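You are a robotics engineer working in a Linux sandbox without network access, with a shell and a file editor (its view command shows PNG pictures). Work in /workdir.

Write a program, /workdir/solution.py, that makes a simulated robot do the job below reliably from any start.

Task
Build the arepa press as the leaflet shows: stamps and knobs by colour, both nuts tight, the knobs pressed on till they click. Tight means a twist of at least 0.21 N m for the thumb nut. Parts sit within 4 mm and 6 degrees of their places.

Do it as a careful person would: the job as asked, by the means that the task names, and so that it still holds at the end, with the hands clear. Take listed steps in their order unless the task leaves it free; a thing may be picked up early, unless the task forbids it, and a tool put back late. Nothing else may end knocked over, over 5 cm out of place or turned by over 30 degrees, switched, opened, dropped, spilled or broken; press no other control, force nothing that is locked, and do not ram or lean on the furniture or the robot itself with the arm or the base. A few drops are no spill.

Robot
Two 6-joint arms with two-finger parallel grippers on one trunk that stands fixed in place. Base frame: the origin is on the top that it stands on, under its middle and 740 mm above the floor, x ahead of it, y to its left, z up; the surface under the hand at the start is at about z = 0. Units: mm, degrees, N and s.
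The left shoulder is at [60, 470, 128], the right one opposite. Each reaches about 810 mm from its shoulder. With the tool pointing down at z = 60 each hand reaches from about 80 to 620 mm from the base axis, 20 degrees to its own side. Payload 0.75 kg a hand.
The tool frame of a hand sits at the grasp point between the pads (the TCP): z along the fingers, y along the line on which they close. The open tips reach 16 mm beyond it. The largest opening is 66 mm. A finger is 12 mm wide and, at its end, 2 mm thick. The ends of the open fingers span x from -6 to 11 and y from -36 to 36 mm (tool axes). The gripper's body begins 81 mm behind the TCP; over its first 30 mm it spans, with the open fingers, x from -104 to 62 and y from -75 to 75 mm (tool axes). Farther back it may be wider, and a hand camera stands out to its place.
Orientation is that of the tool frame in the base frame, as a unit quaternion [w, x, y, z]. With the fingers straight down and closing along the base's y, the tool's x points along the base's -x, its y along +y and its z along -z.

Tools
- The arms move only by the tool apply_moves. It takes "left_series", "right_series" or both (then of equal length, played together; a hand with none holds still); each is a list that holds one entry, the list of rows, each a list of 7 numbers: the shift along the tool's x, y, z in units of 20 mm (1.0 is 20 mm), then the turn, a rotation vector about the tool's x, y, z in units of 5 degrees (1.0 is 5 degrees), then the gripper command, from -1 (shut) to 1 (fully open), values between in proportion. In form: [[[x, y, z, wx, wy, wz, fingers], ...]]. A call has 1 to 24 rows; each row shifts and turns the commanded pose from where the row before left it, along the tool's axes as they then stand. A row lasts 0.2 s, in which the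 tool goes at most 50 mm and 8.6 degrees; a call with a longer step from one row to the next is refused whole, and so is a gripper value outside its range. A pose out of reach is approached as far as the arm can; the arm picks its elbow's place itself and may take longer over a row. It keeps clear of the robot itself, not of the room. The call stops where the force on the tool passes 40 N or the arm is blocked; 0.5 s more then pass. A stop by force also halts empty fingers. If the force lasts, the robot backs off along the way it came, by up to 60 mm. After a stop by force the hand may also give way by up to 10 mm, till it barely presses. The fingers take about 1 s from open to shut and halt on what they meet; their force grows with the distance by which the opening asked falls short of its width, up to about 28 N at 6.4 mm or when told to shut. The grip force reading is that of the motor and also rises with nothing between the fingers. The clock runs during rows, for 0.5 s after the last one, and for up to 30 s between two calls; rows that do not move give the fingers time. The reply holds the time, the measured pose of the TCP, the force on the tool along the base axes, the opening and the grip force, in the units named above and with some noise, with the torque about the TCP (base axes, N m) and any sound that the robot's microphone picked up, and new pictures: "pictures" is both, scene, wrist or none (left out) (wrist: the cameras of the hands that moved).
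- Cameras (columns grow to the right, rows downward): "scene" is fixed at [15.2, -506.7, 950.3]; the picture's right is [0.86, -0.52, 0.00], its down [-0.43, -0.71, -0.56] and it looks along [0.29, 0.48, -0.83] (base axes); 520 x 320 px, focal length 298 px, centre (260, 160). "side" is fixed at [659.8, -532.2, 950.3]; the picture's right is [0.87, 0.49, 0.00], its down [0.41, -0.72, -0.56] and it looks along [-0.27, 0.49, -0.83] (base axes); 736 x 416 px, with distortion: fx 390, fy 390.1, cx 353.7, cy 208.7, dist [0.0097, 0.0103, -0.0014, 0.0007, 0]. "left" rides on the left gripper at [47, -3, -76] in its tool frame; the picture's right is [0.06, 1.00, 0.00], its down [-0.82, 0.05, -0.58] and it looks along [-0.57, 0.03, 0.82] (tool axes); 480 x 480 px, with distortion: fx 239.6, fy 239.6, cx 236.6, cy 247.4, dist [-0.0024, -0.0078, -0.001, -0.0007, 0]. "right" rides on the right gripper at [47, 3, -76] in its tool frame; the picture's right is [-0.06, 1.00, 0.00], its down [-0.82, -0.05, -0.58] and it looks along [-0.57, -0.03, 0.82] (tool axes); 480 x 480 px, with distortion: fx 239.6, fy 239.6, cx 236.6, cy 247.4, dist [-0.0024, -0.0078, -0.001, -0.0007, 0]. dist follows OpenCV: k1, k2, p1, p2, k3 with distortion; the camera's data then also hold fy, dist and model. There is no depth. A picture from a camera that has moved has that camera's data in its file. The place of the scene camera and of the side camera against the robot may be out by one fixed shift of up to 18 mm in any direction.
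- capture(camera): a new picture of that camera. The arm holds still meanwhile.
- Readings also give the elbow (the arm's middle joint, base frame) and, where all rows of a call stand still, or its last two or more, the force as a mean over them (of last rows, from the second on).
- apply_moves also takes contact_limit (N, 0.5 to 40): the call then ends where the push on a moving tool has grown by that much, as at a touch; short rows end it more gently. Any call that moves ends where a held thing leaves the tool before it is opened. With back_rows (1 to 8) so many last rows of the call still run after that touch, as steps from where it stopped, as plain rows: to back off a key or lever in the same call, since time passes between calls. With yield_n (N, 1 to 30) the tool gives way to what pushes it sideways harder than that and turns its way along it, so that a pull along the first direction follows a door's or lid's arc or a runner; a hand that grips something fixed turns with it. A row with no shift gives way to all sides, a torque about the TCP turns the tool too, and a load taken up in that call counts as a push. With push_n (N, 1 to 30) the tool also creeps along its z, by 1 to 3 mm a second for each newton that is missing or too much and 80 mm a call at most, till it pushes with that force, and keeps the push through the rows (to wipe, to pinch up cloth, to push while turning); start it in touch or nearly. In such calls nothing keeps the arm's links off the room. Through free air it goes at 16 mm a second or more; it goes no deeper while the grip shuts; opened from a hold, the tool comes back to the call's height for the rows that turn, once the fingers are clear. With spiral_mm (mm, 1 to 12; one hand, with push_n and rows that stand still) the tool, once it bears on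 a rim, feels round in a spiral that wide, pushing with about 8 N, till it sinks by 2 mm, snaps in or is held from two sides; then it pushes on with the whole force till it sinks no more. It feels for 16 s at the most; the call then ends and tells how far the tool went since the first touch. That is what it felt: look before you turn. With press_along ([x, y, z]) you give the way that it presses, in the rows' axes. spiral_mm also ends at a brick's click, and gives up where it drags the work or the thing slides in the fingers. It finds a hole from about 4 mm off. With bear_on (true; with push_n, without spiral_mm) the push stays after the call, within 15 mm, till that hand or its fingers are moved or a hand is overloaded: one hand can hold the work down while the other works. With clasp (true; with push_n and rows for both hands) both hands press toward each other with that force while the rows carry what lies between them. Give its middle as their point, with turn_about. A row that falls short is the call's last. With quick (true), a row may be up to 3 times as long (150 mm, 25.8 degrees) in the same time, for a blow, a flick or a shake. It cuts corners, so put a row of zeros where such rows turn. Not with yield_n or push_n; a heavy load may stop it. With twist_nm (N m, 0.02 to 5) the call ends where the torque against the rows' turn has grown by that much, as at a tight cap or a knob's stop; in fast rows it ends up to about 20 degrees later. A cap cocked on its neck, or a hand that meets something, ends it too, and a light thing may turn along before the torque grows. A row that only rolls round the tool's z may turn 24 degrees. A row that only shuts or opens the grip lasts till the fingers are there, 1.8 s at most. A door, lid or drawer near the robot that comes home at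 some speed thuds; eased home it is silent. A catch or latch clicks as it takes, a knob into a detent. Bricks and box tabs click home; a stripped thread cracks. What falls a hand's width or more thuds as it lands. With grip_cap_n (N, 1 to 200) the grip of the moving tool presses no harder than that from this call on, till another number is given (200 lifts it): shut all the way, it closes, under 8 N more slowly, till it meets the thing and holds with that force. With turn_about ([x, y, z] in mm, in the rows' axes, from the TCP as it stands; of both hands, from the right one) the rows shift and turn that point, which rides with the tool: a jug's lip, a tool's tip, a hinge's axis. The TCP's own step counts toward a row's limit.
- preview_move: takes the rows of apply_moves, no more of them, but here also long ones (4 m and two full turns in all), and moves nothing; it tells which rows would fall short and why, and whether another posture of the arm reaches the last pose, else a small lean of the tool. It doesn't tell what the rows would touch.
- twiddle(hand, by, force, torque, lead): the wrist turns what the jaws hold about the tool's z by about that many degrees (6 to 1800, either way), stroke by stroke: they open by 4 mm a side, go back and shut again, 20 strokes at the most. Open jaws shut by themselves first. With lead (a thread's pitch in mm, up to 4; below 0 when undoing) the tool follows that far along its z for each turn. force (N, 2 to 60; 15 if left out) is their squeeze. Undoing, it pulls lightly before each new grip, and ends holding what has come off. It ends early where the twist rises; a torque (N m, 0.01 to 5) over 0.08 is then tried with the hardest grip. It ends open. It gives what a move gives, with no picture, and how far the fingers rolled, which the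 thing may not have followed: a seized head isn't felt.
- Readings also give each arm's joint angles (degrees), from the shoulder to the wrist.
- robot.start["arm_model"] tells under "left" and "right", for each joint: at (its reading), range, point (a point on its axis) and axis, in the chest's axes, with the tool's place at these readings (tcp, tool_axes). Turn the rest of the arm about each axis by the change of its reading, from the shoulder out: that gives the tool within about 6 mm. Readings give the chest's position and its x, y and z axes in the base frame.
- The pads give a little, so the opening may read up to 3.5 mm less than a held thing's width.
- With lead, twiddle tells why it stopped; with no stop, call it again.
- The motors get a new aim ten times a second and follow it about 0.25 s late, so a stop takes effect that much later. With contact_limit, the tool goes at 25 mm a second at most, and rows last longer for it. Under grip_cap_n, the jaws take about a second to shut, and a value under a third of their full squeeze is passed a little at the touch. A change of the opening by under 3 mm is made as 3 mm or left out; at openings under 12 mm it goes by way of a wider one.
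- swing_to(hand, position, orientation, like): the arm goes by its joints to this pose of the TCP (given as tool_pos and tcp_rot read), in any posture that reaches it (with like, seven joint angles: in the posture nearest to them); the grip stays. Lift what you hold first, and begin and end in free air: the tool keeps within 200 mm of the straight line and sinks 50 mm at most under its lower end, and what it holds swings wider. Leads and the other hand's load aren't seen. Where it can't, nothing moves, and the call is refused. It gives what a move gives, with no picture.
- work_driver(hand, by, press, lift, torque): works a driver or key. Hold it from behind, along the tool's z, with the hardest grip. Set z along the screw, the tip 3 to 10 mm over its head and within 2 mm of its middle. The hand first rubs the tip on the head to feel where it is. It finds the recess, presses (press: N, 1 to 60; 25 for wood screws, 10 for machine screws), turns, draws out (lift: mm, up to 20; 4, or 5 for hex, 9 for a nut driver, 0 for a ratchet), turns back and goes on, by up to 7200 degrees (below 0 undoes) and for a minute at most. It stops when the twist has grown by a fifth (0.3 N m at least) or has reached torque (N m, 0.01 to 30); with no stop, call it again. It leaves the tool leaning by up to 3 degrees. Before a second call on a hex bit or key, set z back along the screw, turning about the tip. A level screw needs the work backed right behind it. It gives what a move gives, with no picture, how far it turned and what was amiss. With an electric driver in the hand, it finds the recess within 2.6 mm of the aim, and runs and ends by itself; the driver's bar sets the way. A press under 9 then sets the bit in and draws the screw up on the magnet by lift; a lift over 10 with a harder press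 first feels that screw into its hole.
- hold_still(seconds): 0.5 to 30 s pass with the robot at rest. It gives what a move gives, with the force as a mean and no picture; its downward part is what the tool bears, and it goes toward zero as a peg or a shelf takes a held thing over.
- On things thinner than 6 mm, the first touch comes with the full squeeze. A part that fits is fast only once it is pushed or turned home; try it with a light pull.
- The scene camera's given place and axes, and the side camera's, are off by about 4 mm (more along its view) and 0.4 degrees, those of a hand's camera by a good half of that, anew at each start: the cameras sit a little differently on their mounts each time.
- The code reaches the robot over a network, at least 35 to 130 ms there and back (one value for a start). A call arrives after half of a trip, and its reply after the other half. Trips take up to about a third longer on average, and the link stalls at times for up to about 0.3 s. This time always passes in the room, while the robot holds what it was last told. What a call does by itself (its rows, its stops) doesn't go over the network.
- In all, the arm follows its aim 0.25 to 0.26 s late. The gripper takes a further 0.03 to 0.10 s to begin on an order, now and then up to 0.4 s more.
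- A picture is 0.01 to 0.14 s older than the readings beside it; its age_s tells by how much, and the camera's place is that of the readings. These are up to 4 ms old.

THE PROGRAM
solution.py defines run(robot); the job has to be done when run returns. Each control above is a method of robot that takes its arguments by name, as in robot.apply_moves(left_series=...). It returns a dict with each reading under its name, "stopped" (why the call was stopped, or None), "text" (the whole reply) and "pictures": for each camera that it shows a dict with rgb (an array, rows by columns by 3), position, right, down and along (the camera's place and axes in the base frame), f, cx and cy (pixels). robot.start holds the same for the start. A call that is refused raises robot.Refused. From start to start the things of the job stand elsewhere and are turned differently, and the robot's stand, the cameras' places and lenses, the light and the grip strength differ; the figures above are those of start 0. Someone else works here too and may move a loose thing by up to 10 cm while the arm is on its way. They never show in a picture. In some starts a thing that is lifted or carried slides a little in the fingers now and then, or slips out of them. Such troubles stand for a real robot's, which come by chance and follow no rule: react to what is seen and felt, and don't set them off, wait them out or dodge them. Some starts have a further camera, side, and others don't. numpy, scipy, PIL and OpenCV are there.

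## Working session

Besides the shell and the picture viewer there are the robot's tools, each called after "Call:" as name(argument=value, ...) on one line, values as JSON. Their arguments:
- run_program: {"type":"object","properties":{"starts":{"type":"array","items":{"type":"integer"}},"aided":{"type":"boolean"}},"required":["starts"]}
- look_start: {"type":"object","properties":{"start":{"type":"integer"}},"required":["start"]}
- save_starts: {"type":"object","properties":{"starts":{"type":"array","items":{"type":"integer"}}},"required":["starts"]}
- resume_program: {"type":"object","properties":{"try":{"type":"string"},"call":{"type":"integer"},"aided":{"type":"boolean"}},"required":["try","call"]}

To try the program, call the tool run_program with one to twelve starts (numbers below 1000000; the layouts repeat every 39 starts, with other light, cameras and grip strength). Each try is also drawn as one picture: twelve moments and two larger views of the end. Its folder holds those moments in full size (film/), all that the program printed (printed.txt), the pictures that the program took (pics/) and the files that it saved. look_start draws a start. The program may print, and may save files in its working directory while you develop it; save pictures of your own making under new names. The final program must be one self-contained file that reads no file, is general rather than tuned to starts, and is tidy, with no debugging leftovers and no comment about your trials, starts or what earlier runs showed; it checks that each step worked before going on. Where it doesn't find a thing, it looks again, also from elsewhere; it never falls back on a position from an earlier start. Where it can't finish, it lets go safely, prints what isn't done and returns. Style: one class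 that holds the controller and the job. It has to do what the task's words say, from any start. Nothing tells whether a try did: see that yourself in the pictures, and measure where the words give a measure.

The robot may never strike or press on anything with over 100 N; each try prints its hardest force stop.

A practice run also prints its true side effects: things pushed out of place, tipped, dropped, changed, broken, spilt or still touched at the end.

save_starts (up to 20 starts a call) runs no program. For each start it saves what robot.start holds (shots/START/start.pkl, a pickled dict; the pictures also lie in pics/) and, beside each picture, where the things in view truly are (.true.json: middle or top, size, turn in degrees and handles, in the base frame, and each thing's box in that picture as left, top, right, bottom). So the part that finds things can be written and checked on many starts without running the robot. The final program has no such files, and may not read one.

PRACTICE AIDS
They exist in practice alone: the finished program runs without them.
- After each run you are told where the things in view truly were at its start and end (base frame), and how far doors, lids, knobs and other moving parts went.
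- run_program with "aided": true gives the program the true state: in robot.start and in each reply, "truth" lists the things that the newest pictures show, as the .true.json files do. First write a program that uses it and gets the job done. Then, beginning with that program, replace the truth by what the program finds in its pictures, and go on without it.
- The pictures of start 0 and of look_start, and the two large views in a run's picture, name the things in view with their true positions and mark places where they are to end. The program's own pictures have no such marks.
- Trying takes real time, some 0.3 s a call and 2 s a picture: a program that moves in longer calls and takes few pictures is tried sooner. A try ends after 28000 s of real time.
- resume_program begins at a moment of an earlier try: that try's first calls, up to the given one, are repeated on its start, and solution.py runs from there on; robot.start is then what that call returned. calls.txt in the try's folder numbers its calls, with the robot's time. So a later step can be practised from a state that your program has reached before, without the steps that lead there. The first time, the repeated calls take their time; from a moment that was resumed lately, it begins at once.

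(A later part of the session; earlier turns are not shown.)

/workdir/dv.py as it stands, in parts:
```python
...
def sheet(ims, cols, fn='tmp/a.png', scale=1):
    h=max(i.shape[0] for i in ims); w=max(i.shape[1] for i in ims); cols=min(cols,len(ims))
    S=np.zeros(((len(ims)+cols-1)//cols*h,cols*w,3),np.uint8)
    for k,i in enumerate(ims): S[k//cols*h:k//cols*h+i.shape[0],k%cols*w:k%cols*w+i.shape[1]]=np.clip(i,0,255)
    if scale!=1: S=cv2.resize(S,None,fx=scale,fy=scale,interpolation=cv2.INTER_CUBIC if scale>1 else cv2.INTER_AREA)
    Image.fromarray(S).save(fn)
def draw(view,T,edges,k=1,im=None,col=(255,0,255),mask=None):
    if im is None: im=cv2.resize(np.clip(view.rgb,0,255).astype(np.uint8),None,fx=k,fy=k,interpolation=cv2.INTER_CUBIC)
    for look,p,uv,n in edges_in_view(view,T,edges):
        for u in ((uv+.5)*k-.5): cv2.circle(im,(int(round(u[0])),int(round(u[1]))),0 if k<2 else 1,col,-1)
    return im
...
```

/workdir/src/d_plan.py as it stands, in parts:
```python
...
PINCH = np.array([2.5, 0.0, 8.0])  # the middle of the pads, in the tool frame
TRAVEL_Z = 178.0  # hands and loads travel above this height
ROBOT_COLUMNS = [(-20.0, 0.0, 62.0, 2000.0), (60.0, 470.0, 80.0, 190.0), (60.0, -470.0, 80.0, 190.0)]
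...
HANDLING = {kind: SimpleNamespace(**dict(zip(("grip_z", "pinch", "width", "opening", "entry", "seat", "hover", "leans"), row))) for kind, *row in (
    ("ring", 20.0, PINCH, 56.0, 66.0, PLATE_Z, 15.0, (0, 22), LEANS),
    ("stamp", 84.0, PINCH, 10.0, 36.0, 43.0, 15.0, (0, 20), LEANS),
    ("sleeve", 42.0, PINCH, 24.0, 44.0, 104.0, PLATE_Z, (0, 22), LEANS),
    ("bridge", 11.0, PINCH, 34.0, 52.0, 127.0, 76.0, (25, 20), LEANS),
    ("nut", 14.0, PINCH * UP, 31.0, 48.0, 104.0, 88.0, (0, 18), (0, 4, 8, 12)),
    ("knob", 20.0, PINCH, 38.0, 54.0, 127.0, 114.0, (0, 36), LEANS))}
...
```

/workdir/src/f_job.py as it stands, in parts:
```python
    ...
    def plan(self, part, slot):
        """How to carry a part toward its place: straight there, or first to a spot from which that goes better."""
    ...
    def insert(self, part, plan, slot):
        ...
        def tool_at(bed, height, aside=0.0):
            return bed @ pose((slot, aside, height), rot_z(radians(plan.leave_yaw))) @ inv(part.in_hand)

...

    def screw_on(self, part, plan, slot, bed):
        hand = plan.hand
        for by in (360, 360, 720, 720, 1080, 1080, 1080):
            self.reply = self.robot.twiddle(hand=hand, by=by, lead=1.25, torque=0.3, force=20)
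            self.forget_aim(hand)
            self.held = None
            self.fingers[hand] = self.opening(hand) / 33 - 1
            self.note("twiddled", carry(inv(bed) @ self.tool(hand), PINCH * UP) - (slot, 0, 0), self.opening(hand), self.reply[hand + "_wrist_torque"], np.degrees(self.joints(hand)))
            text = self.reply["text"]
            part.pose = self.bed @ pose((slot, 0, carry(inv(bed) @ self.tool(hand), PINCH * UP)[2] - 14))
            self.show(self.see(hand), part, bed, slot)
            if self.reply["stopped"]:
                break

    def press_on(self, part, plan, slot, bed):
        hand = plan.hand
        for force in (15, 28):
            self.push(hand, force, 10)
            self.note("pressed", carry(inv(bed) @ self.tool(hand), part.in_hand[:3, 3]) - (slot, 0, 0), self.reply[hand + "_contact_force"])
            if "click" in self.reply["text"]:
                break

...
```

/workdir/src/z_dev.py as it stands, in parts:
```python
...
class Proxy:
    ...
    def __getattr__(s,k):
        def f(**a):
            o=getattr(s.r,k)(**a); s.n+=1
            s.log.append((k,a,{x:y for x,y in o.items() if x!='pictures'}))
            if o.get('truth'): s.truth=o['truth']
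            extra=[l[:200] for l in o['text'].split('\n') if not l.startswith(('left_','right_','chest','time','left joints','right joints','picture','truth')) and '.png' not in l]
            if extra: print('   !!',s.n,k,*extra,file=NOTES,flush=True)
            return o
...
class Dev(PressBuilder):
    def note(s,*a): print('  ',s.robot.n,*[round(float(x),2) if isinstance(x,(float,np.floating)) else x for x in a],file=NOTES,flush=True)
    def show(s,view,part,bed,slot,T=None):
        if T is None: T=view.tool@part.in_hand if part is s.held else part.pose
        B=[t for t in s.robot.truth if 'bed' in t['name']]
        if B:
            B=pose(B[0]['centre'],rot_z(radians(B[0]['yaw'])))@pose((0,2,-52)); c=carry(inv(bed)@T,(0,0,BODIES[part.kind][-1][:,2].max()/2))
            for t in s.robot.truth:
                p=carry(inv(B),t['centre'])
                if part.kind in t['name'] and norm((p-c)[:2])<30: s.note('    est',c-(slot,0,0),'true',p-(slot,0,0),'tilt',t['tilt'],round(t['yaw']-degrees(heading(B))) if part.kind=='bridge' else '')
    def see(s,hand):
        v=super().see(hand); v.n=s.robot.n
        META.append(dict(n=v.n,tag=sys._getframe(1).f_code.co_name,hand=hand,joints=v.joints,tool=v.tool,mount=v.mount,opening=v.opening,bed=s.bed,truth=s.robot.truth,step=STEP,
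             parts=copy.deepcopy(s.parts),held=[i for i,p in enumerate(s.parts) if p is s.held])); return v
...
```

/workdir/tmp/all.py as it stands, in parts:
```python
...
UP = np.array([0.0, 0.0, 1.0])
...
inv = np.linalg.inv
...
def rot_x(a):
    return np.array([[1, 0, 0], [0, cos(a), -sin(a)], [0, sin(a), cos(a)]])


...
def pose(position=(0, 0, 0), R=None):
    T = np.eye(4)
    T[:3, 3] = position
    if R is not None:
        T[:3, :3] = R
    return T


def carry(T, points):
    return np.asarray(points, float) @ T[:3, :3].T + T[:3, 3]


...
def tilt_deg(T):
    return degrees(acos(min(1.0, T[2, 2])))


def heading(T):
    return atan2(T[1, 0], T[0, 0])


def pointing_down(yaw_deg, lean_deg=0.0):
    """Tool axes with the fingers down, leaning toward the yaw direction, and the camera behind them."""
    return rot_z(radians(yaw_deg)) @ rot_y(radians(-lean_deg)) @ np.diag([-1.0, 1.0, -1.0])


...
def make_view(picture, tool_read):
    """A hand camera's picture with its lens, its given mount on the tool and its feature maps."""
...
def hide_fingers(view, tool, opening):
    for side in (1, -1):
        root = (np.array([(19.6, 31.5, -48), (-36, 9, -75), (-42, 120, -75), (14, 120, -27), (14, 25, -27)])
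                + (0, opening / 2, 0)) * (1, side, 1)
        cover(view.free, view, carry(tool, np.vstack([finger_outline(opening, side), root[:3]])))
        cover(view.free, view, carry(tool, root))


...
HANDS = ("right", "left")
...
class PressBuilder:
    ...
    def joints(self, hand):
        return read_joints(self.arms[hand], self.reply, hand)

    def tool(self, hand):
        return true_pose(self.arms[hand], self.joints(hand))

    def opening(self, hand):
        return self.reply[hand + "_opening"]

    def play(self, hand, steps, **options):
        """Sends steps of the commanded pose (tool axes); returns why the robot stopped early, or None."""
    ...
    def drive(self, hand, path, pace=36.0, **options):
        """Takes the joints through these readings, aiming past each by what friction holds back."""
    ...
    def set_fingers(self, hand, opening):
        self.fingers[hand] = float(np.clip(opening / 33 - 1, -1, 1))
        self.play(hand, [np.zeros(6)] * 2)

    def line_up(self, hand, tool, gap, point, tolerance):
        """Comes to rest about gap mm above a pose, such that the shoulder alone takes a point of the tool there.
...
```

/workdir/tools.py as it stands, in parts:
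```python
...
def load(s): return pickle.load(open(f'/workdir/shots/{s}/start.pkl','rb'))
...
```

```bash
cd /workdir && ./nt 012_start9 7 8 "stops so far" | head -70; echo ------; ./nt 012_start6 11 13 "stops so far" | head -90; grep STATE runs/012_start6/notes.txt
```

```text
 230 STATE 7 t 468.9 real 412
 230 PLAN stamp blue 108.0 [464.2 298.5 0. ] left 0 4.1 False
 233 refind [0.3 0.1 1.5] 52 0.94
 235 refind [-0.3 -0. 0. ] 62 0.94
 239 gripped 8.8 29.5
 243 hold 69 0.97 [ 0.1 0. 0.8 -0.1 -0.1 0. ]
 247 PLAN stamp blue 108.0 [143.8 -2. 0. ] right 0 0.0 True
 252 refind [-0.1 0.2 2.6] 54 0.93
 254 refind [-0.3 -0.1 0.3] 64 0.92
 258 gripped 8.6 28.3
 !! 260 heard: thud stopped in row 8 (right hand): the held thing left the tool
 260 TROUBLE the right hand was stopped on its way: stopped in row 8 (right hand): the held thing left the tool
Traceback (most recent call last):
 File "solution.py", line 1494, in run
 if STEP not in SKIP: b.fit_part(*STEPS[STEP])
 ~~~~~~~~~~^^^^^^^^^^^^^^
 File "solution.py", line 1436, in fit_part
 raise RuntimeError(f"the {kind} could not be fitted")
RuntimeError: the stamp could not be fitted
------
 338 STATE 11 t 686.9 real 653
 338 PLAN nut None -162.0 [546.5 83.8 0. ] left 20 6.7 False
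 342 refind [ 0.5 0.2 -0.5] 32 0.97
 344 refind [-0.1 -0.1 -0.2] 55 0.89
 347 gripped 29.9 31.4
 351 hold 44 1.0 [-0.1 0.1 -0.1 0. 0.7 -0. ]
 355 PLAN nut None -162.0 [125.5 81.4 -0. ] left 0 0.3 True
 357 refind [ 2. 2.2 -0.9] 34 1.0
 359 refind [-0.2 0.3 -0. ] 56 0.88
 364 gripped 29.9 31.3
 368 bed 75 0.96 [-0.4 0.4 0.1 -0. -0.1 -0.1]
 368 hold 52 0.88 [ 0.4 0.2 -0.8 0. -0. -0. ]
 370 lined [ 0.6 -0.2 109.1]
 371 sunk [-0.4 0.2 96.2] [1.4, -2.0, 4.2]
 !! 373 twiddle fingers rolled: 184.0 strokes: 5 stopped: the arm has no room for the strokes
 373 twiddled [ -0.9 -2. 106.4] 29.6 [-0.05, 0.4, 0.05] [-45.5 -46. 52.9 3.7 87.5 175.3]
 !! 375 twiddle stopped: the force on the tool changed by as much as was asked fingers rolled: 0.0 strokes: 0
 375 twiddled [ -3.8 -1.1 128.6] 65.8 [-0.36, -0.18, -0.01] [-45.5 -45.9 48.5 4.2 92.5 73.1]
 !! 377 twiddle fingers rolled: 0.0 strokes: 0 stopped: the jaws are shut, and hold nothing
 377 twiddled [ -2.7 -1.2 130.8] 0.0 [0.18, 0.07, 0.03] [-45.5 -45.8 48. 3.9 92.8 73.4]
 !! 379 twiddle fingers rolled: 0.0 strokes: 0 stopped: the jaws are shut, and hold nothing
 379 twiddled [ -2.7 -1.2 130.8] 0.0 [0.18, 0.06, 0.04] [-45.5 -45.8 48. 3.9 92.8 73.4]
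 !! 381 twiddle fingers rolled: 0.0 strokes: 0 stopped: the jaws are shut, and hold nothing
 381 twiddled [ -2.7 -1.2 130.8] 0.0 [0.2, 0.06, 0.05] [-45.5 -45.8 48. 3.9 92.8 73.4]
 !! 383 twiddle fingers rolled: 0.0 strokes: 0 stopped: the jaws are shut, and hold nothing
 383 twiddled [ -2.8 -1.2 130.8] 0.0 [0.16, 0.04, 0.04] [-45.5 -45.8 48. 3.9 92.8 73.4]
 !! 385 twiddle fingers rolled: 0.0 strokes: 0 stopped: the jaws are shut, and hold nothing
 385 twiddled [ -2.8 -1.2 130.8] 0.0 [0.15, 0.02, 0.01] [-45.5 -45.8 48. 3.9 92.8 73.4]
 390 bed 143 0.97 [ 0.5 -0.1 0.7 0.1 -0. -0.2]
 390 home 47 0.94 [ 2.6 -1.1 -1.4] 0.02
 390 STATE 12 t 870.2 real 831
 390 PLAN nut None 162.0 [ 524.4 -118.7 0. ] right 4 4.4 True
 393 refind [ 0.3 0.7 -0.7] 34 0.94
 395 refind [ 0.9 0.2 -0.6] 57 0.93
 399 gripped 29.9 31.1
 402 bed 109 0.91 [-0.4 -1.2 0.7 0.2 0. -0.1]
 402 hold 55 0.67 [ 0.9 -0.4 -0.2 0. -0.4 0. ]
 405 lined [ 0.2 0.9 109.6]
 406 sunk [ 0.2 1. 101.9] [3.0, 1.5, 16.9]
 !! 407 the right tool went since the first touch: [-0.4, 2.4, -8.6] stopped in row 2 (right hand): it sank and bears again, or is held from two sides
 407 spiral [-1.9 0.4 93. ] [-2.7, -1.6, 1.4]
 !! 409 twiddle fingers rolled: 319.0 strokes: 8
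 409 twiddled [ -2.9 2.1 102.7] 47.3 [0.18, -0.07, 0.0] [ 38.6 -62.2 79.5 -2.9 72.1 146.7]
 !! 411 twiddle fingers rolled: 331.0 strokes: 7
 411 twiddled [ -4.4 2.2 100.8] 46.7 [0.12, -0.04, -0.05] [ 38.9 -62.1 79.9 -3.3 71.3 144.6]
 !! 413 twiddle stopped: the force on the tool changed by as much as was asked fingers rolled: 233.0 strokes: 5
 413 twiddled [ -5.6 3.1 114.5] 65.5 [0.17, -0.08, 0.02] [ 38.6 -61.7 76.5 -2.6 75.6 135.9]
 !! 415 twiddle fingers rolled: 16.0 strokes: 2
 415 twiddled [-3.8 2.9 97.2] 65.8 [0.02, 0.08, -0.03] [ 37.9 -60.6 78.2 -1.1 73.4 175.3]
 !! 417 twiddle fingers rolled: 109.0 strokes: 5 stopped: the twist at the wrist rose to the torque asked for
 417 twiddled [-1. 1.4 70.9] 65.8 [-0.18, 0.32, -0.01] [ 37.3 -58.7 80.5 -0.4 70.3 130.7]
 !! 419 twiddle stopped: the force on the tool changed by as much as was asked fingers rolled: 0.0 strokes: 1
 419 twiddled [-2. 4.6 83.8] 65.5 [0.22, -0.16, -0.02] [ 36.8 -58.4 77.5 0.5 74.1 144.5]
 !! 421 twiddle stopped: the force on the tool changed by as much as was asked fingers rolled: 14.0 strokes: 1
 421 twiddled [-3.6 1. 95.7] 66.1 [0.21, -0.22, 0.0] [ 37. -59.1 76.2 1.3 76.5 174.4]
Traceback (most recent call last):
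 File "solution.py", line 1494, in run
 if STEP not in SKIP: b.fit_part(*STEPS[STEP])
 ~~~~~~~~~~^^^^^^^^^^^^^^
 File "solution.py", line 1431, in fit_part
 if self.carry_on(kind, colour, slot):
 ~~~~~~~~~~~~~^^^^^^^^^^^^^^^^^^^^
 File "solution.py", line 1408, in carry_on
 self.screw_on(part, plan, slot, bed)
 ~~~~~~~~~~~~~^^^^^^^^^^^^^^^^^^^^^^^
 File "solution.py", line 1363, in screw_on
 self.show(self.see(hand), part, bed, slot)
 ~~~~~~~~^^^^^^
 File "solution.py", line 1478, in see
 v=super().see(hand); v.n=s.robot.n
 File "solution.py", line 1032, in see
 self.play(hand, [np.zeros(6)], pictures="wrist")
 ~~~~~~~~~^^^^^^^^^^^^^^^^^^^^^^^^^^^^^^^^^^^^^^^
 File "solution.py", line 920, in play
 self.reply = self.robot.apply_moves(**{hand + "_series": [rows[first:first + 24]]}, **{"pictures": "none", **options})
 ~~~~~~~~~~~~~~~~~~~~~~^^^^^^^^^^^^^^^^^^^^^^^^^^^^^^^^^^^^^^^^^^^^^^^^^^^^^^^^^^^^^^^^^^^^^^^^^^^^^^^^^^^
 File "solution.py", line 1460, in f
 o=getattr(s.r,k)(**a); s.n+=1
Refused: 1.003030303030303 is not a number from -1 to 1
   59 STATE 0 t 111.7 real 87
   82 STATE 1 t 165.0 real 134
   104 STATE 2 t 208.2 real 176
   128 STATE 3 t 258.5 real 223
   152 STATE 4 t 307.9 real 268
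   194 STATE 5 t 392.1 real 349
   215 STATE 6 t 431.9 real 386
   240 STATE 7 t 481.2 real 432
   279 STATE 8 t 560.1 real 508
   301 STATE 9 t 604.9 real 556
   320 STATE 10 t 652.1 real 614
   338 STATE 11 t 686.9 real 653
   390 STATE 12 t 870.2 real 831
```

View /workdir/start0/pics/000_side.png

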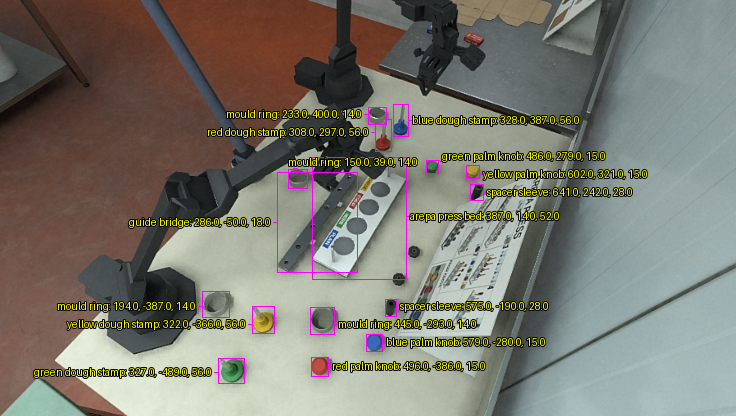

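```bash
cd /workdir && cat dv.py | head -60; ls runs/012_start6 runs/012_start6/pics | head -40; cat runs/012_start6/printed.txt | tail -20; python - <<'E'
import pickle,numpy as np
np.set_printoptions(suppress=True,precision=1,linewidth=200)
st,log=pickle.load(open('runs/012_start9/log.pkl','rb'))
for i in range(255,262):
    k,a,o=log[i]; print(i+1,k,len(a.get('right_series',[[]])[0]),o['time_s'],o['right_tool_pos'],o['right_opening'],o['right_contact_force'],o['stopped'])
print(log[259][2]['text'])
print(np.array(log[259][1]['right_series'][0]))
E
```

```text
"offline helpers"
import pickle, sys, time, glob
from PIL import Image
open('/workdir/tmp/all.py','w').write(''.join(open(f).read() for f in sorted(glob.glob('/workdir/src/[a-f]_*.py')))); exec(compile(open('/workdir/tmp/all.py').read(),'/workdir/tmp/all.py','exec'))
np.set_printoptions(suppress=True,precision=2,linewidth=200)
def sheet(ims, cols, fn='tmp/a.png', scale=1):
    h=max(i.shape[0] for i in ims); w=max(i.shape[1] for i in ims); cols=min(cols,len(ims))
    S=np.zeros(((len(ims)+cols-1)//cols*h,cols*w,3),np.uint8)
    for k,i in enumerate(ims): S[k//cols*h:k//cols*h+i.shape[0],k%cols*w:k%cols*w+i.shape[1]]=np.clip(i,0,255)
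    if scale!=1: S=cv2.resize(S,None,fx=scale,fy=scale,interpolation=cv2.INTER_CUBIC if scale>1 else cv2.INTER_AREA)
    Image.fromarray(S).save(fn)
def draw(view,T,edges,k=1,im=None,col=(255,0,255),mask=None):
    if im is None: im=cv2.resize(np.clip(view.rgb,0,255).astype(np.uint8),None,fx=k,fy=k,interpolation=cv2.INTER_CUBIC)
    for look,p,uv,n in edges_in_view(view,T,edges):
        for u in ((uv+.5)*k-.5): cv2.circle(im,(int(round(u[0])),int(round(u[1]))),0 if k<2 else 1,col,-1)
    return im
def mount_shift(st,h):
    v=make_view(st['pictures'][h],read_pose(st,h)); v.camera=v.mount
    f=fit_pose([v],np.eye(4),lambda *_:finger_edges(st[h+'_opening']),spread_of(2.5,.01),(14,9,6,4,2),v.mount[:3,3])
    return inv(f.pose),f.support
def view_of(S,o,h):
    v=make_view(o['pictures'][h],read_pose(o,h)); v.mount=S.shift[h]@v.mount; v.hand=h; v.joints=read_joints(S.arms[h],o,h)
    v.tool=true_pose(S.arms[h],v.joints); v.camera=v.tool@v.mount; v.opening=o[h+'_opening']; hide_fingers(v,v.tool,v.opening); v.fix=None; return v
def setup(st,L,verbose=False):
    S=SimpleNamespace(arms={h:make_arm(st['arm_model'][h],np.array([0,0,128.])) for h in('left','right')},shift={},st=st,L=L)
    for h in S.arms:
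        S.shift[h],sup=mount_shift(st,h)
        if verbose: print('mount',S.shift[h][:3,3],round(sup,2),end=' ')
    S.V=V=[view_of(S,o,h) for h,T,tag,o in L if tag=='survey']
    for v in V:
        find_bed(v)
    n0=sum(v.fix is not None for v in V)
    for it in range(2):
        S.bed=calibrate(S.arms,[v.fix for v in V if v.fix])
        for v in V: v.tool=true_pose(S.arms[v.hand],v.joints); v.camera=v.tool@v.mount
        if it==0:
            for v in V: v.fix=None; fit_bed(v,S.bed,spread_of(3,.6),7)
    if verbose: print(n0,' '.join(f'{v.bed_fit.count}:{v.bed_fit.support*100:.0f}' for v in V))
    return S
def truth_in(S):
    "true things in my frame"
    tr=S.st['truth'][0]; B=pose(tr['centre'],rot_z(radians(tr['yaw'])))@pose((0,2,-52)); D=S.bed@inv(B)
    return [(t['name'],carry(D,t['centre']),t) for t in S.st['truth']]
def top(v,T,z,w,k,img=None):
    X,Y=np.meshgrid(np.arange(-w,w,1/k),np.arange(w,-w,-1/k)); return sample(v.rgb if img is None else img,project(v,carry(T,np.stack([X,Y,z+0*X],-1))),cv2.INTER_CUBIC)
def survey_of(s):
    st,L=pickle.load(open(f'runs/007_start{s}/log.pkl','rb')); return setup(st,L)
runs/012_start6:
calls.txt
film
film.png
log.pkl
meta.pkl
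notes.txt
pics
printed.txt
solution.py
state00.pkl
state01.pkl
state02.pkl
state03.pkl
state04.pkl
state05.pkl
state06.pkl
state07.pkl
state08.pkl
state09.pkl
state10.pkl
state11.pkl
state12.pkl

runs/012_start6/pics:
000_left.json
000_left.png
000_right.json
000_right.png
000_scene.json
000_scene.png
000_side.json
000_side.png
004_right.json
004_right.png
006_right.json
006_right.png
009_right.json
009_right.png
011_right.json
failed in step 12 Refused('1.003030303030303 is not a number from -1 to 1')
256 apply_moves 8 528.0 [151.5, 0.6, 90.2] 35.9 [0.8, 1.2, 4.8] None
257 apply_moves 8 530.2 [149.2, 2.9, 92.5] 35.9 [0.7, 3.1, 4.7] None
258 apply_moves 2 531.5 [149.0, 2.9, 91.7] 8.6 [0.4, 1.7, 5.1] None
259 apply_moves 3 532.7 [150.8, 1.4, 105.8] 8.6 [-0.6, -6.6, -7.8] None
260 apply_moves 24 535.3 [148.3, -9.1, 264.8] 0.0 [0.5, 2.8, 2.2] stopped in row 8 (right hand): the held thing left the tool; the commanded pose is now the measured one
261 apply_moves 6 537.1 [147.4, -13.2, 248.8] 0.0 [2.6, 16.3, 9.0] None
262 apply_moves 1 537.8 [147.4, -13.2, 248.8] 0.0 [2.6, 15.8, 8.7] None
time_s: 535.3
left_tool_pos: [296.0, 462.1, 271.0]
left_tcp_rot: [0.019, 0.09, 0.995, -0.039]
left_contact_force: [0.6, -1.7, -0.2]
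left_wrist_torque: [0.12, 0.02, 0.03]
left_opening: 35.9
left_gripper_force: 0.0
left_joint angles: [-2.1, -23.8, 0.0, 105.5, 4.8, 96.7, -11.8]
left_elbow: [-7.1, 468.0, 426.9]
right_tool_pos: [148.3, -9.1, 264.8]
right_tcp_rot: [0.038, -0.615, 0.788, -0.007]
right_contact_force: [0.5, 2.8, 2.2]
right_wrist_torque: [-0.18, 0.03, 0.02]
right_opening: 0.0
right_gripper_force: 22.9
right_joint angles: [80.7, 23.0, 0.0, 51.0, -3.6, 103.4, 3.8]
right_elbow: [87.8, -299.9, 380.9]
right joints allow a turn about the tool's z of: [170.0, -170.0]
chest position: [-0.0, 0.0, 128.2]
chest axes: [[1.0, 0.0, 0.0], [0.0, 1.0, 0.0], [0.0, 0.0, 1.0]]
heard: thud
stopped in row 8 (right hand): the held thing left the tool; the commanded pose is now the measured one
[[ 0.  -0.1 -1.4  0.2  0.2  0.1 -1. ]
 [-0.  -0.  -0.9  0.   0.  -0.  -1. ]
 [ 0.  -0.  -0.9 -0.   0.  -0.  -1. ]
 [-0.1 -0.1 -1.2  0.   0.3 -0.  -1. ]
 [ 0.2 -0.1 -1.2 -0.  -0.4  0.  -1. ]
 [ 0.2 -0.1 -1.2 -0.  -0.4  0.  -1. ]
 [ 0.2 -0.1 -0.9 -0.  -0.4  0.  -1. ]
 [ 0.2 -0.1 -0.9 -0.  -0.4  0.  -1. ]
 [ 0.   0.   0.  -0.   0.  -0.  -1. ]
 [ 0.   0.   0.  -0.   0.  -0.  -1. ]
 [ 0.2 -1.5  0.3 -0.   0.3  0.7 -1. ]
 [ 0.1 -1.5  0.1  0.1  0.1  0.7 -1. ]
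 [ 0.1 -1.5  0.1  0.   0.1  0.7 -1. ]
 [ 0.1 -1.5  0.1  0.   0.1  0.7 -1. ]
 [ 0.1 -1.5  0.1  0.   0.1  0.7 -1. ]
 [ 0.1 -1.5  0.1  0.   0.1  0.7 -1. ]
 [ 0.1 -1.4  0.1  0.   0.1  0.7 -1. ]
 [ 0.1 -1.4  0.1  0.   0.1  0.7 -1. ]
 [ 0.1 -1.4  0.1  0.   0.1  0.7 -1. ]
 [ 0.1 -1.4  0.1 -0.   0.1  0.7 -1. ]
 [ 0.1 -1.4  0.1 -0.   0.1  0.7 -1. ]
 [ 0.   0.   0.  -0.  -0.   0.  -1. ]
 [-0.1  0.   0.9 -0.  -0.1  0.  -1. ]
 [-0.   0.   0.9 -0.  -0.1  0.  -1. ]]
```

```bash
cd /workdir && cat s6.py | head -50; ls runs/012_start9/; sed -n 1,400p runs/012_start9/notes.txt | grep -A40 "260 TROUBLE" | cut -c1-200 | head -50
```

```text
from dv import *
import json
def ring_edges(floor):
    def f(view,T):
        eye=carry(inv(T),view.camera[:3,3]); out=[]
        p,d=circle((0,0,floor),28,64); k=((eye-p)[:,:2]*p[:,:2]).sum(1)>28*4
        if not floor: out.append(('any',p[k],d[k]))
        p,d=circle((0,0,0),25.7,64); k=norm((p+(eye-p)*28/eye[2])[:,:2],axis=1)<23.7; out.append(('any',p[k],d[k]))
        out+=[('any',*circle((0,0,27.5),25.7,48)),('any',*circle((0,0,27.3),27.8,48))]
        return [e for e in out if len(e[1])]
    return f
ims=[]
for run in ('008_start0','008_start3','011_start0'):
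    st,L=pickle.load(open(f'runs/{run}/log.pkl','rb')); D=pickle.load(open(f'runs/{run}/state04.pkl','rb'))
    calls=[(n,o,[h for h in HANDS if h+'_series' in a][0]) for n,(k,a,o) in enumerate(L,1) if a.get('pictures')=='wrist']
    F=[f for f in sorted(glob.glob(f'runs/{run}/pics/*.png')) if not f.split('/')[-1].startswith('000')]
    last=66; i=0
    for f,(n,o,h) in zip(F,calls):
        op=o[h+'_opening']; first=last<60; last=op
        if op>60 and first:
            pic=json.load(open(f[:-4]+'.json')); pic['rgb']=np.array(Image.open(f))[...,:3]
            v=make_view(pic,read_pose(o,h)); v.hand=h; v.joints=read_joints(D['arms'][h],o,h); v.mount=D['camera_shift'][h]@v.mount
            v.tool=true_pose(D['arms'][h],v.joints); v.camera=v.tool@v.mount; hide_fingers(v,v.tool,op)
            c=SimpleNamespace(**{**vars(v),'free':v.free.copy()})
            for x in POCKET_X[:i+1]: cover(c.free,v,carry(D['bed']@pose((x,0,15)),BODIES['ring'][0]),5)
            bed=fit_bed(c,D['bed'],spread_of(2.5,.4),7); g=bed@pose((POCKET_X[i],0,15)); piv=carry(g,(0,0,0)); M=ring_edges(6)
            a=scan_pose(v,raised(g,2),M,[(spread_of((3,0,0),0),7),(spread_of((0,3,0),0),7),(spread_of((0,0,4),0),7),(spread_of(0,(8,0,0)),7),(spread_of(0,(0,8,0)),7)],piv)
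            b=fit_pose([v],g,M,spread_of(3,(4,4,.1)),(2,1.5),piv,a)
            s=fit_pose([v],g,M,spread_of((.5,.5,.2),.1),(3,2,1.5),piv)
            tb=[t for t in o['truth'] if 'bed' in t['name']][0]; B=pose(tb['centre'],rot_z(radians(tb['yaw'])))@pose((POCKET_X[i],2,-52+15))
            tr=min(o['truth'],key=lambda t:norm(carry(inv(B),t['centre'])-(0,0,14)))
            print(run,n,(inv(g)@b.pose)[:3,3],round(tilt_deg(inv(g)@b.pose),1),round(b.support,2),'seated hyp',(inv(g)@s.pose)[:3,3],round(s.support,2),'truth tilt',tr['tilt'])
            ims.append(draw(v,s.pose,M(v,s.pose),3)[330:750,510:930]); i+=1
sheet(ims[:12],4,scale=.85)
calls.txt
film
film.png
log.pkl
meta.pkl
notes.txt
pics
printed.txt
solution.py
state00.pkl
state01.pkl
state02.pkl
state03.pkl
state04.pkl
state05.pkl
state06.pkl
state07.pkl
   260 TROUBLE the right hand was stopped on its way: stopped in row 8 (right hand): the held thing left the tool; the commanded pose is now the measured one
Traceback (most recent call last):
  File "solution.py", line 1494, in run
    if STEP not in SKIP: b.fit_part(*STEPS[STEP])
                         ~~~~~~~~~~^^^^^^^^^^^^^^
  File "solution.py", line 1436, in fit_part
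    raise RuntimeError(f"the {kind} could not be fitted")
RuntimeError: the stamp could not be fitted
```

```bash
cd /workdir && cat >> dv.py <<'E'
import json
def load_views(run):
    "all pictures of a run as views with their meta"
    M=pickle.load(open(f'/workdir/runs/{run}/meta.pkl','rb')); st,L=pickle.load(open(f'/workdir/runs/{run}/log.pkl','rb'))
    F=[f for f in sorted(glob.glob(f'/workdir/runs/{run}/pics/*.png'),key=lambda f:int(f.split('/')[-1].split('_')[0])) if not f.split('/')[-1].startswith('000')]
    F=F[len(F)-len(M):]
    out={}
    for f,m in zip(F,M): out[m['n']]=SimpleNamespace(f=f,**m)
    return out
def view_from(m):
    pic=json.load(open(m.f[:-4]+'.json')); pic['rgb']=np.array(Image.open(m.f))[...,:3]
    v=make_view(pic,np.eye(4)); v.hand=m.hand; v.joints=m.joints; v.mount=m.mount; v.tool=m.tool; v.camera=v.tool@v.mount; v.opening=m.opening; v.fix=None
    hide_fingers(v,v.tool,v.opening); return v
def crop(im,c,w,k):
    x,y=(np.array(c)*k).astype(int); w=int(w*k); P=np.pad(im,((w,w),(w,w),(0,0))); return P[y:y+2*w,x:x+2*w]
E
python - <<'E'
from dv import *
V=load_views('012_start6'); print([(n,m.tag) for n,m in V.items() if n>338])
ims=[]
for n in (344,351,368,372,374,376,390,408,410,412,414,416):
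    if n in V:
        v=view_from(V[n]); ims.append(crop(draw(v,np.eye(4),[],2),(240,270),100,2))
sheet(ims,4)
E
```

```text
[(342, 'look_at'), (344, 'take'), (351, 'set_down'), (357, 'look_at'), (359, 'take'), (368, 'insert'), (372, 'insert'), (374, 'screw_on'), (376, 'screw_on'), (378, 'screw_on'), (380, 'screw_on'), (382, 'screw_on'), (384, 'screw_on'), (386, 'screw_on'), (390, 'is_home'), (393, 'look_at'), (395, 'take'), (402, 'insert'), (408, 'insert'), (410, 'screw_on'), (412, 'screw_on'), (414, 'screw_on'), (416, 'screw_on'), (418, 'screw_on'), (420, 'screw_on')]
```

View /workdir/tmp/a.png

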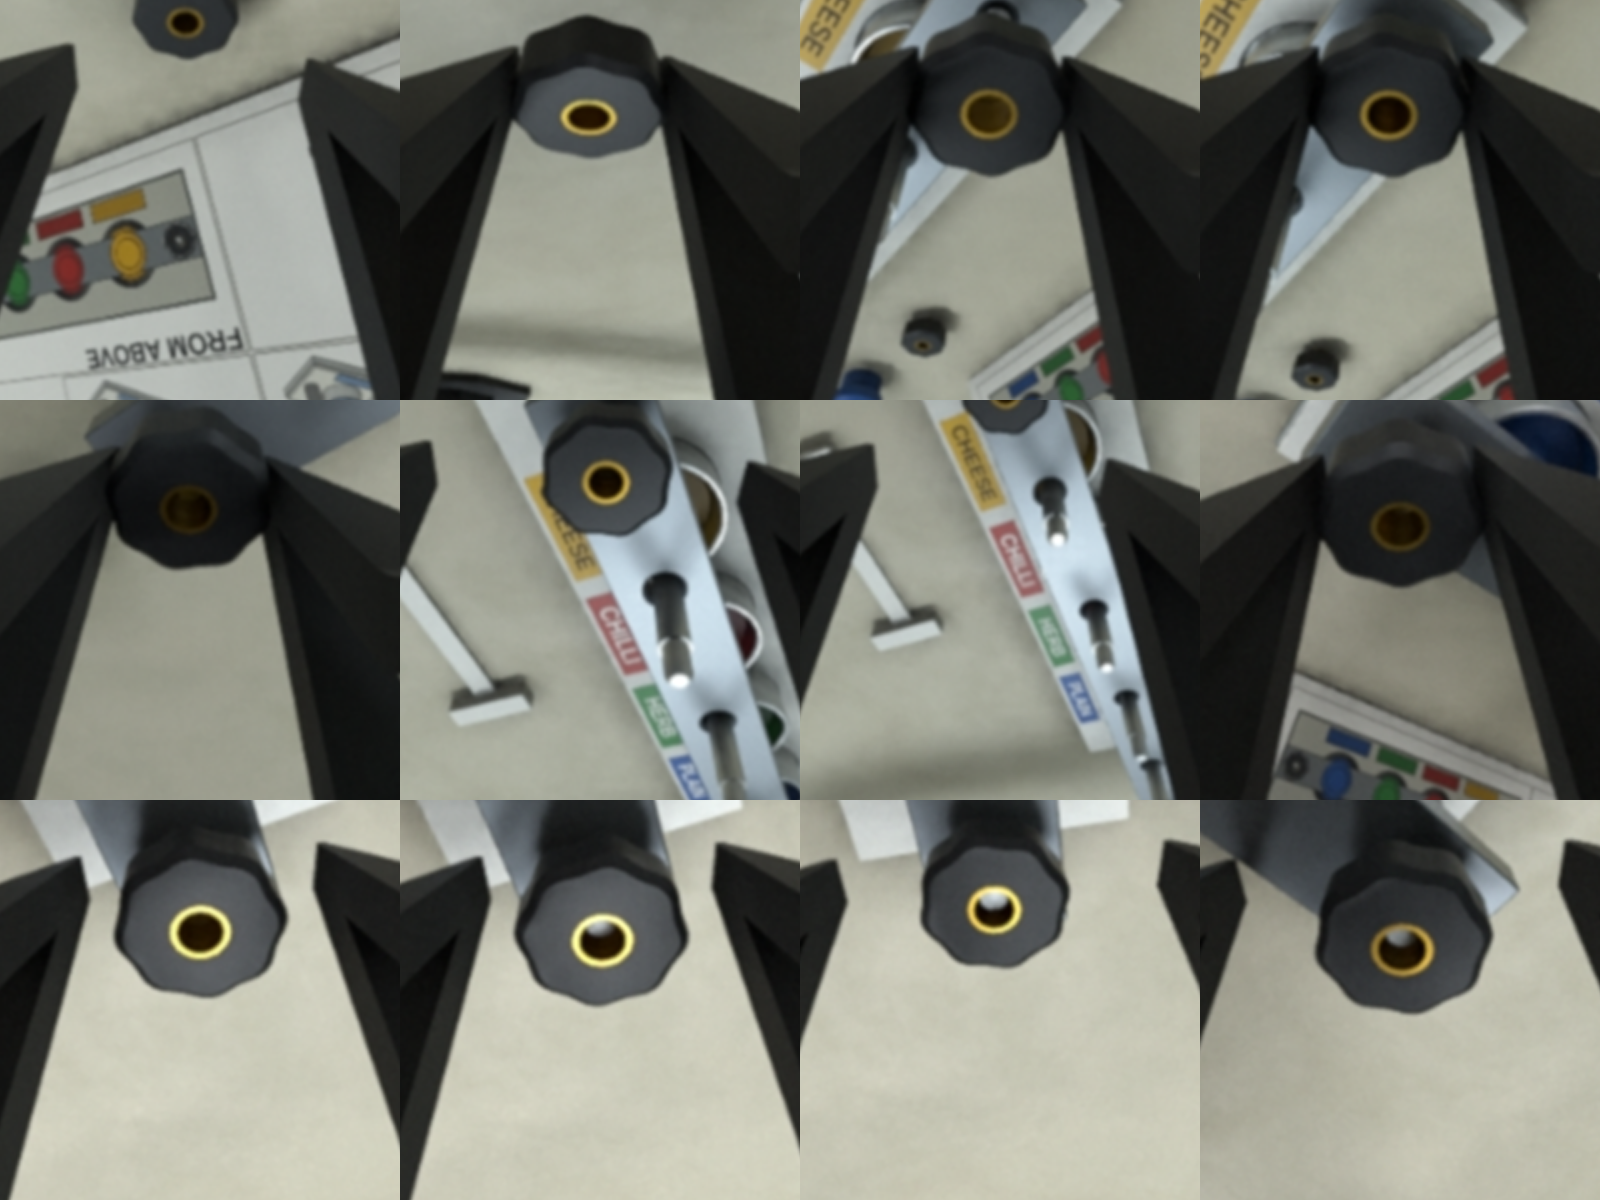

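```bash
cd /workdir && python - <<'E'
from dv import *
for r in sorted(glob.glob('runs/0[01]*/state00.pkl')):
    D=pickle.load(open(r,'rb'))
    for h in HANDS:
        e=D['arms'][h].error; print(r[5:16],h[0],np.degrees(e[:6]),e[6:9],e[9:12],np.degrees(e[12:]),D['camera_shift'][h][:3,3])
E
grep -n "STATE 11" runs/012_start*/notes.txt; sed -n 335,345p runs/012_start6/calls.txt | cut -c1-150
```

```text
008_start0/ r [-0.16 -0.18 -0.55  2.2  -1.19  1.83] [ 0.14  0.69 -1.33] [ 0.99 -0.14 -1.07] [ 0.03 -0.06  0.03 -0.02  0.05] [-1.36 -0.72  0.09]
008_start0/ l [-0.08  0.19  0.34  2.04  0.37  0.39] [-0.14 -0.69  1.74] [ 1.47  0.12 -0.74] [-0.07 -0.28 -0.    0.01 -0.13] [0.73 0.77 1.08]
008_start3/ r [-0.1  -0.07 -0.13 -0.11  0.43 -0.55] [-0.26 -0.97  0.22] [ 0.99  0.25 -1.04] [ 0.16 -0.21  0.08 -0.01  0.12] [ 0.48  0.69 -0.46]
008_start3/ l [ 0.78  0.13  0.02 -2.96 -0.38 -3.81] [0.26 0.97 0.72] [ 1.07 -0.13 -1.9 ] [-0.06 -0.33 -0.08  0.02 -0.11] [0.73 0.38 1.68]
011_start0/ r [-0.2  -0.25 -0.45  2.23 -1.25  1.86] [ 0.13  0.61 -1.01] [ 0.83 -0.08 -1.12] [ 0.03 -0.07  0.07 -0.03  0.06] [-1.31 -0.71  0.04]
011_start0/ l [-0.07  0.37  0.36  2.01  0.29  0.43] [-0.13 -0.61  2.63] [ 1.37 -0.02 -0.65] [-0.07 -0.36 -0.07  0.02 -0.16] [0.79 0.88 1.07]
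012_start0/ r [-0.17 -0.05 -0.44  2.23 -1.35  1.84] [ 0.17  0.18 -0.72] [ 0.9  -0.04 -1.33] [ 0.05 -0.07 -0.01 -0.02  0.01] [-1.4  -0.66  0.03]
012_start0/ l [-0.09  0.29  0.26  2.02  0.38  0.4 ] [-0.17 -0.18  1.87] [ 1.22 -0.09 -0.58] [-0.12 -0.32 -0.03  0.01 -0.1 ] [0.73 0.84 0.98]
012_start3/ r [-0.07 -0.09 -0.15 -0.12  0.5  -0.51] [-0.26 -0.72 -0.04] [ 1.13  0.22 -1.13] [ 0.15 -0.25  0.09 -0.01  0.13] [ 0.43  0.7  -0.46]
012_start3/ l [ 0.74 -0.12  0.19 -2.95 -0.48 -3.83] [0.26 0.72 0.59] [ 0.79 -0.03 -1.71] [-0.12 -0.31 -0.    0.02 -0.11] [0.91 0.43 1.61]
012_start6/ r [-0.72  0.06 -0.13  2.43 -2.08  0.6 ] [-0.12 -2.28  0.47] [ 1.21  0.74 -1.01] [ 0.4  -0.09 -0.03 -0.01  0.1 ] [-2.29 -1.02  2.09]
012_start6/ l [ 0.86  0.04 -0.03 -3.04 -2.1   0.2 ] [0.12 2.28 0.93] [ 1.11  0.29 -1.  ] [ 0.18 -0.21 -0.03 -0.01 -0.12] [ 1.21 -0.04 -1.12]
012_start9/ r [-0.08 -0.55  0.4   1.32  0.19 -3.97] [ 0.33  0.83 -0.52] [ 0.55  0.55 -0.84] [-0.05  0.11  0.02  0.01  0.16] [-4.45  0.45  1.57]
012_start9/ l [-0.98  0.26  0.68  3.71  1.08 -0.67] [-0.33 -0.83  0.94] [ 0.9   0.48 -1.27] [-0.01 -0.01 -0.06  0.03 -0.16] [ 2.07 -1.42 -2.48]
runs/012_start0/notes.txt:249:   342 STATE 11 t 718.8 real 720
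runs/012_start3/notes.txt:252:   352 STATE 11 t 719.7 real 692
runs/012_start6/notes.txt:248:   338 STATE 11 t 686.9 real 653
335 683.2 s apply_moves
336 684.6 s apply_moves
337 686.2 s apply_moves
338 686.9 s apply_moves
339 694.5 s apply_moves
340 695.2 s apply_moves
341 700.0 s apply_moves
342 700.8 s apply_moves
343 703.8 s apply_moves
344 704.6 s apply_moves
345 706.2 s apply_moves
```

```bash
cd /workdir && python - <<'E'
import re
s=open('src/f_job.py').read()
a=s.index('    def screw_on'); b=s.index('    def press_on')
s=s[:a]+'''    def roll(self, hand, goal, pace_deg=23.0, **options):
        """Turns the last joint alone to this angle."""
        turn = goal - self.aim[hand][5]
        count = int(abs(turn) / radians(pace_deg)) + 1
        self.aim[hand] = self.aim[hand] + np.eye(6)[5] * turn
        return self.play(hand, [np.eye(6)[5] * turn / count] * count + [np.zeros(6)], **options)

    def screw_on(self, part, plan, slot, bed):
        hand, arm, manner = plan.hand, self.arms[plan.hand], HANDLING["nut"]
        limit = arm.high[5] - radians(9)

        def state(tag):
            self.note(tag, carry(inv(bed) @ self.tool(hand), manner.pinch) - (slot, 0, 0), round(tilt_deg(self.tool(hand) @ pose(R=rot_x(pi))), 1), round(degrees(self.joints(hand)[5]), 1),
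                      self.opening(hand), self.reply[hand + "_contact_force"], self.reply[hand + "_wrist_torque"])

        for stroke in range(10):
            state("closed")
            stopped = None
            while not stopped and self.aim[hand][5] < limit - 0.01:
                stopped = self.roll(hand, min(limit, self.aim[hand][5] + radians(112)), 8.0, twist_nm=0.3)
                state("  rolled")
            self.drive(hand, [self.joints(hand)])
            self.held = None
            self.set_fingers(hand, 42)
            state("open")
            self.see(hand)
            self.roll(hand, 0.0)
            self.see(hand)
            if stopped:
                break
            self.roll(hand, -limit)
            state("back")
            tool = self.tool(hand)
            R = pointing_down(degrees(heading(tool)) + 180)
            self.line_up(hand, pose(carry(bed, (slot, 0, 103)) - R @ manner.pinch, R), 0.0, manner.pinch, 0.8)
            state("lined")
            self.set_fingers(hand, 0)

'''+s[b:]
s=s.replace('''                self.show(self.see(hand), part, bed, slot)
                return bed''','''                return bed''')
open('src/f_job.py','w').write(s)
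s=open('src/d_plan.py').read()
s=s.replace('("nut", 14.0, PINCH * UP, 31.0','("nut", 13.0, ROLL_PINCH, 31.0')
s=s.replace('TRAVEL_Z =','ROLL_PINCH = np.array([-1.0, 0.0, 8.0])  # where the last joint\'s axis passes between them\nTRAVEL_Z =')
open('src/d_plan.py','w').write(s)
s=open('src/z_dev.py').read()
s=s.replace("'picture','truth'))","'picture','truth','stops so far'))")
open('src/z_dev.py','w').write(s)
E
./mk "LAST=13" "RESUME='/workdir/runs/012_start6/state11.pkl'"
```

```text
(no output)
```

Call:
resume_program(try="012_start6", call=338, aided=true)

```text
start 6: the program ran to its end; ended at 1196 s after 249 calls; force stops 0; side effects: none; picture: runs/013_start6/film.png
truly, at the start (base frame, mm): arepa press bed middle [406.0, -42.0, 52.0], turned -93.0 degrees; mould ring middle [115.0, -166.0, 14.0], turned 162.0 degrees; yellow dough stamp middle [285.0, -219.0, 56.0], turned -28.0 degrees; mould ring middle [542.0, 377.0, 14.0], turned 47.0 degrees; red dough stamp middle [145.0, 228.0, 56.0], turned 176.0 degrees; mould ring middle [378.0, -432.0, 14.0], turned 27.0 degrees; green dough stamp middle [489.0, -427.0, 56.0], turned -68.0 degrees; mould ring middle [447.0, 319.0, 14.0], turned 146.0 degrees; blue dough stamp middle [351.0, 307.0, 56.0], turned 150.0 degrees; guide bridge middle [262.0, 31.0, 18.0], turned -93.0 degrees; spacer sleeve middle [278.0, 282.0, 28.0], turned 150.0 degrees; spacer sleeve middle [464.0, -294.0, 28.0], turned 78.0 degrees; yellow palm knob middle [336.0, 388.0, 15.0], turned 88.0 degrees; red palm knob middle [636.0, -341.0, 15.0], turned -157.0 degrees; green palm knob middle [393.0, 207.0, 15.0], turned -131.0 degrees; blue palm knob middle [512.0, -212.0, 15.0], turned 4.0 degrees
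truly, at the end (base frame, mm): arepa press bed middle [405.0, -42.0, 52.0], turned -93.0 degrees; mould ring middle [407.0, -78.0, 29.0], turned 130.0 degrees; yellow dough stamp middle [413.0, 66.0, 71.0], turned 32.0 degrees; mould ring middle [413.0, 65.0, 29.0], turned -6.0 degrees; red dough stamp middle [409.0, -7.0, 71.0], turned -168.0 degrees; mould ring middle [402.0, -150.0, 29.0], turned 44.0 degrees; green dough stamp middle [406.0, -79.0, 71.0], turned -25.0 degrees; mould ring middle [410.0, -6.0, 29.0], turned 100.0 degrees; blue dough stamp middle [402.0, -150.0, 71.0], turned 61.0 degrees; guide bridge middle [407.0, -41.0, 82.0], turned -93.0 degrees; spacer sleeve middle [415.0, 120.0, 48.0], turned 132.0 degrees; spacer sleeve middle [399.0, -204.0, 48.0], turned 124.0 degrees; yellow palm knob middle [336.0, 388.0, 15.0], turned 88.0 degrees; red palm knob middle [636.0, -341.0, 15.0], turned -157.0 degrees; green palm knob middle [393.0, 207.0, 15.0], turned -131.0 degrees; blue palm knob middle [512.0, -212.0, 15.0], turned 4.0 degrees
all steps done
```

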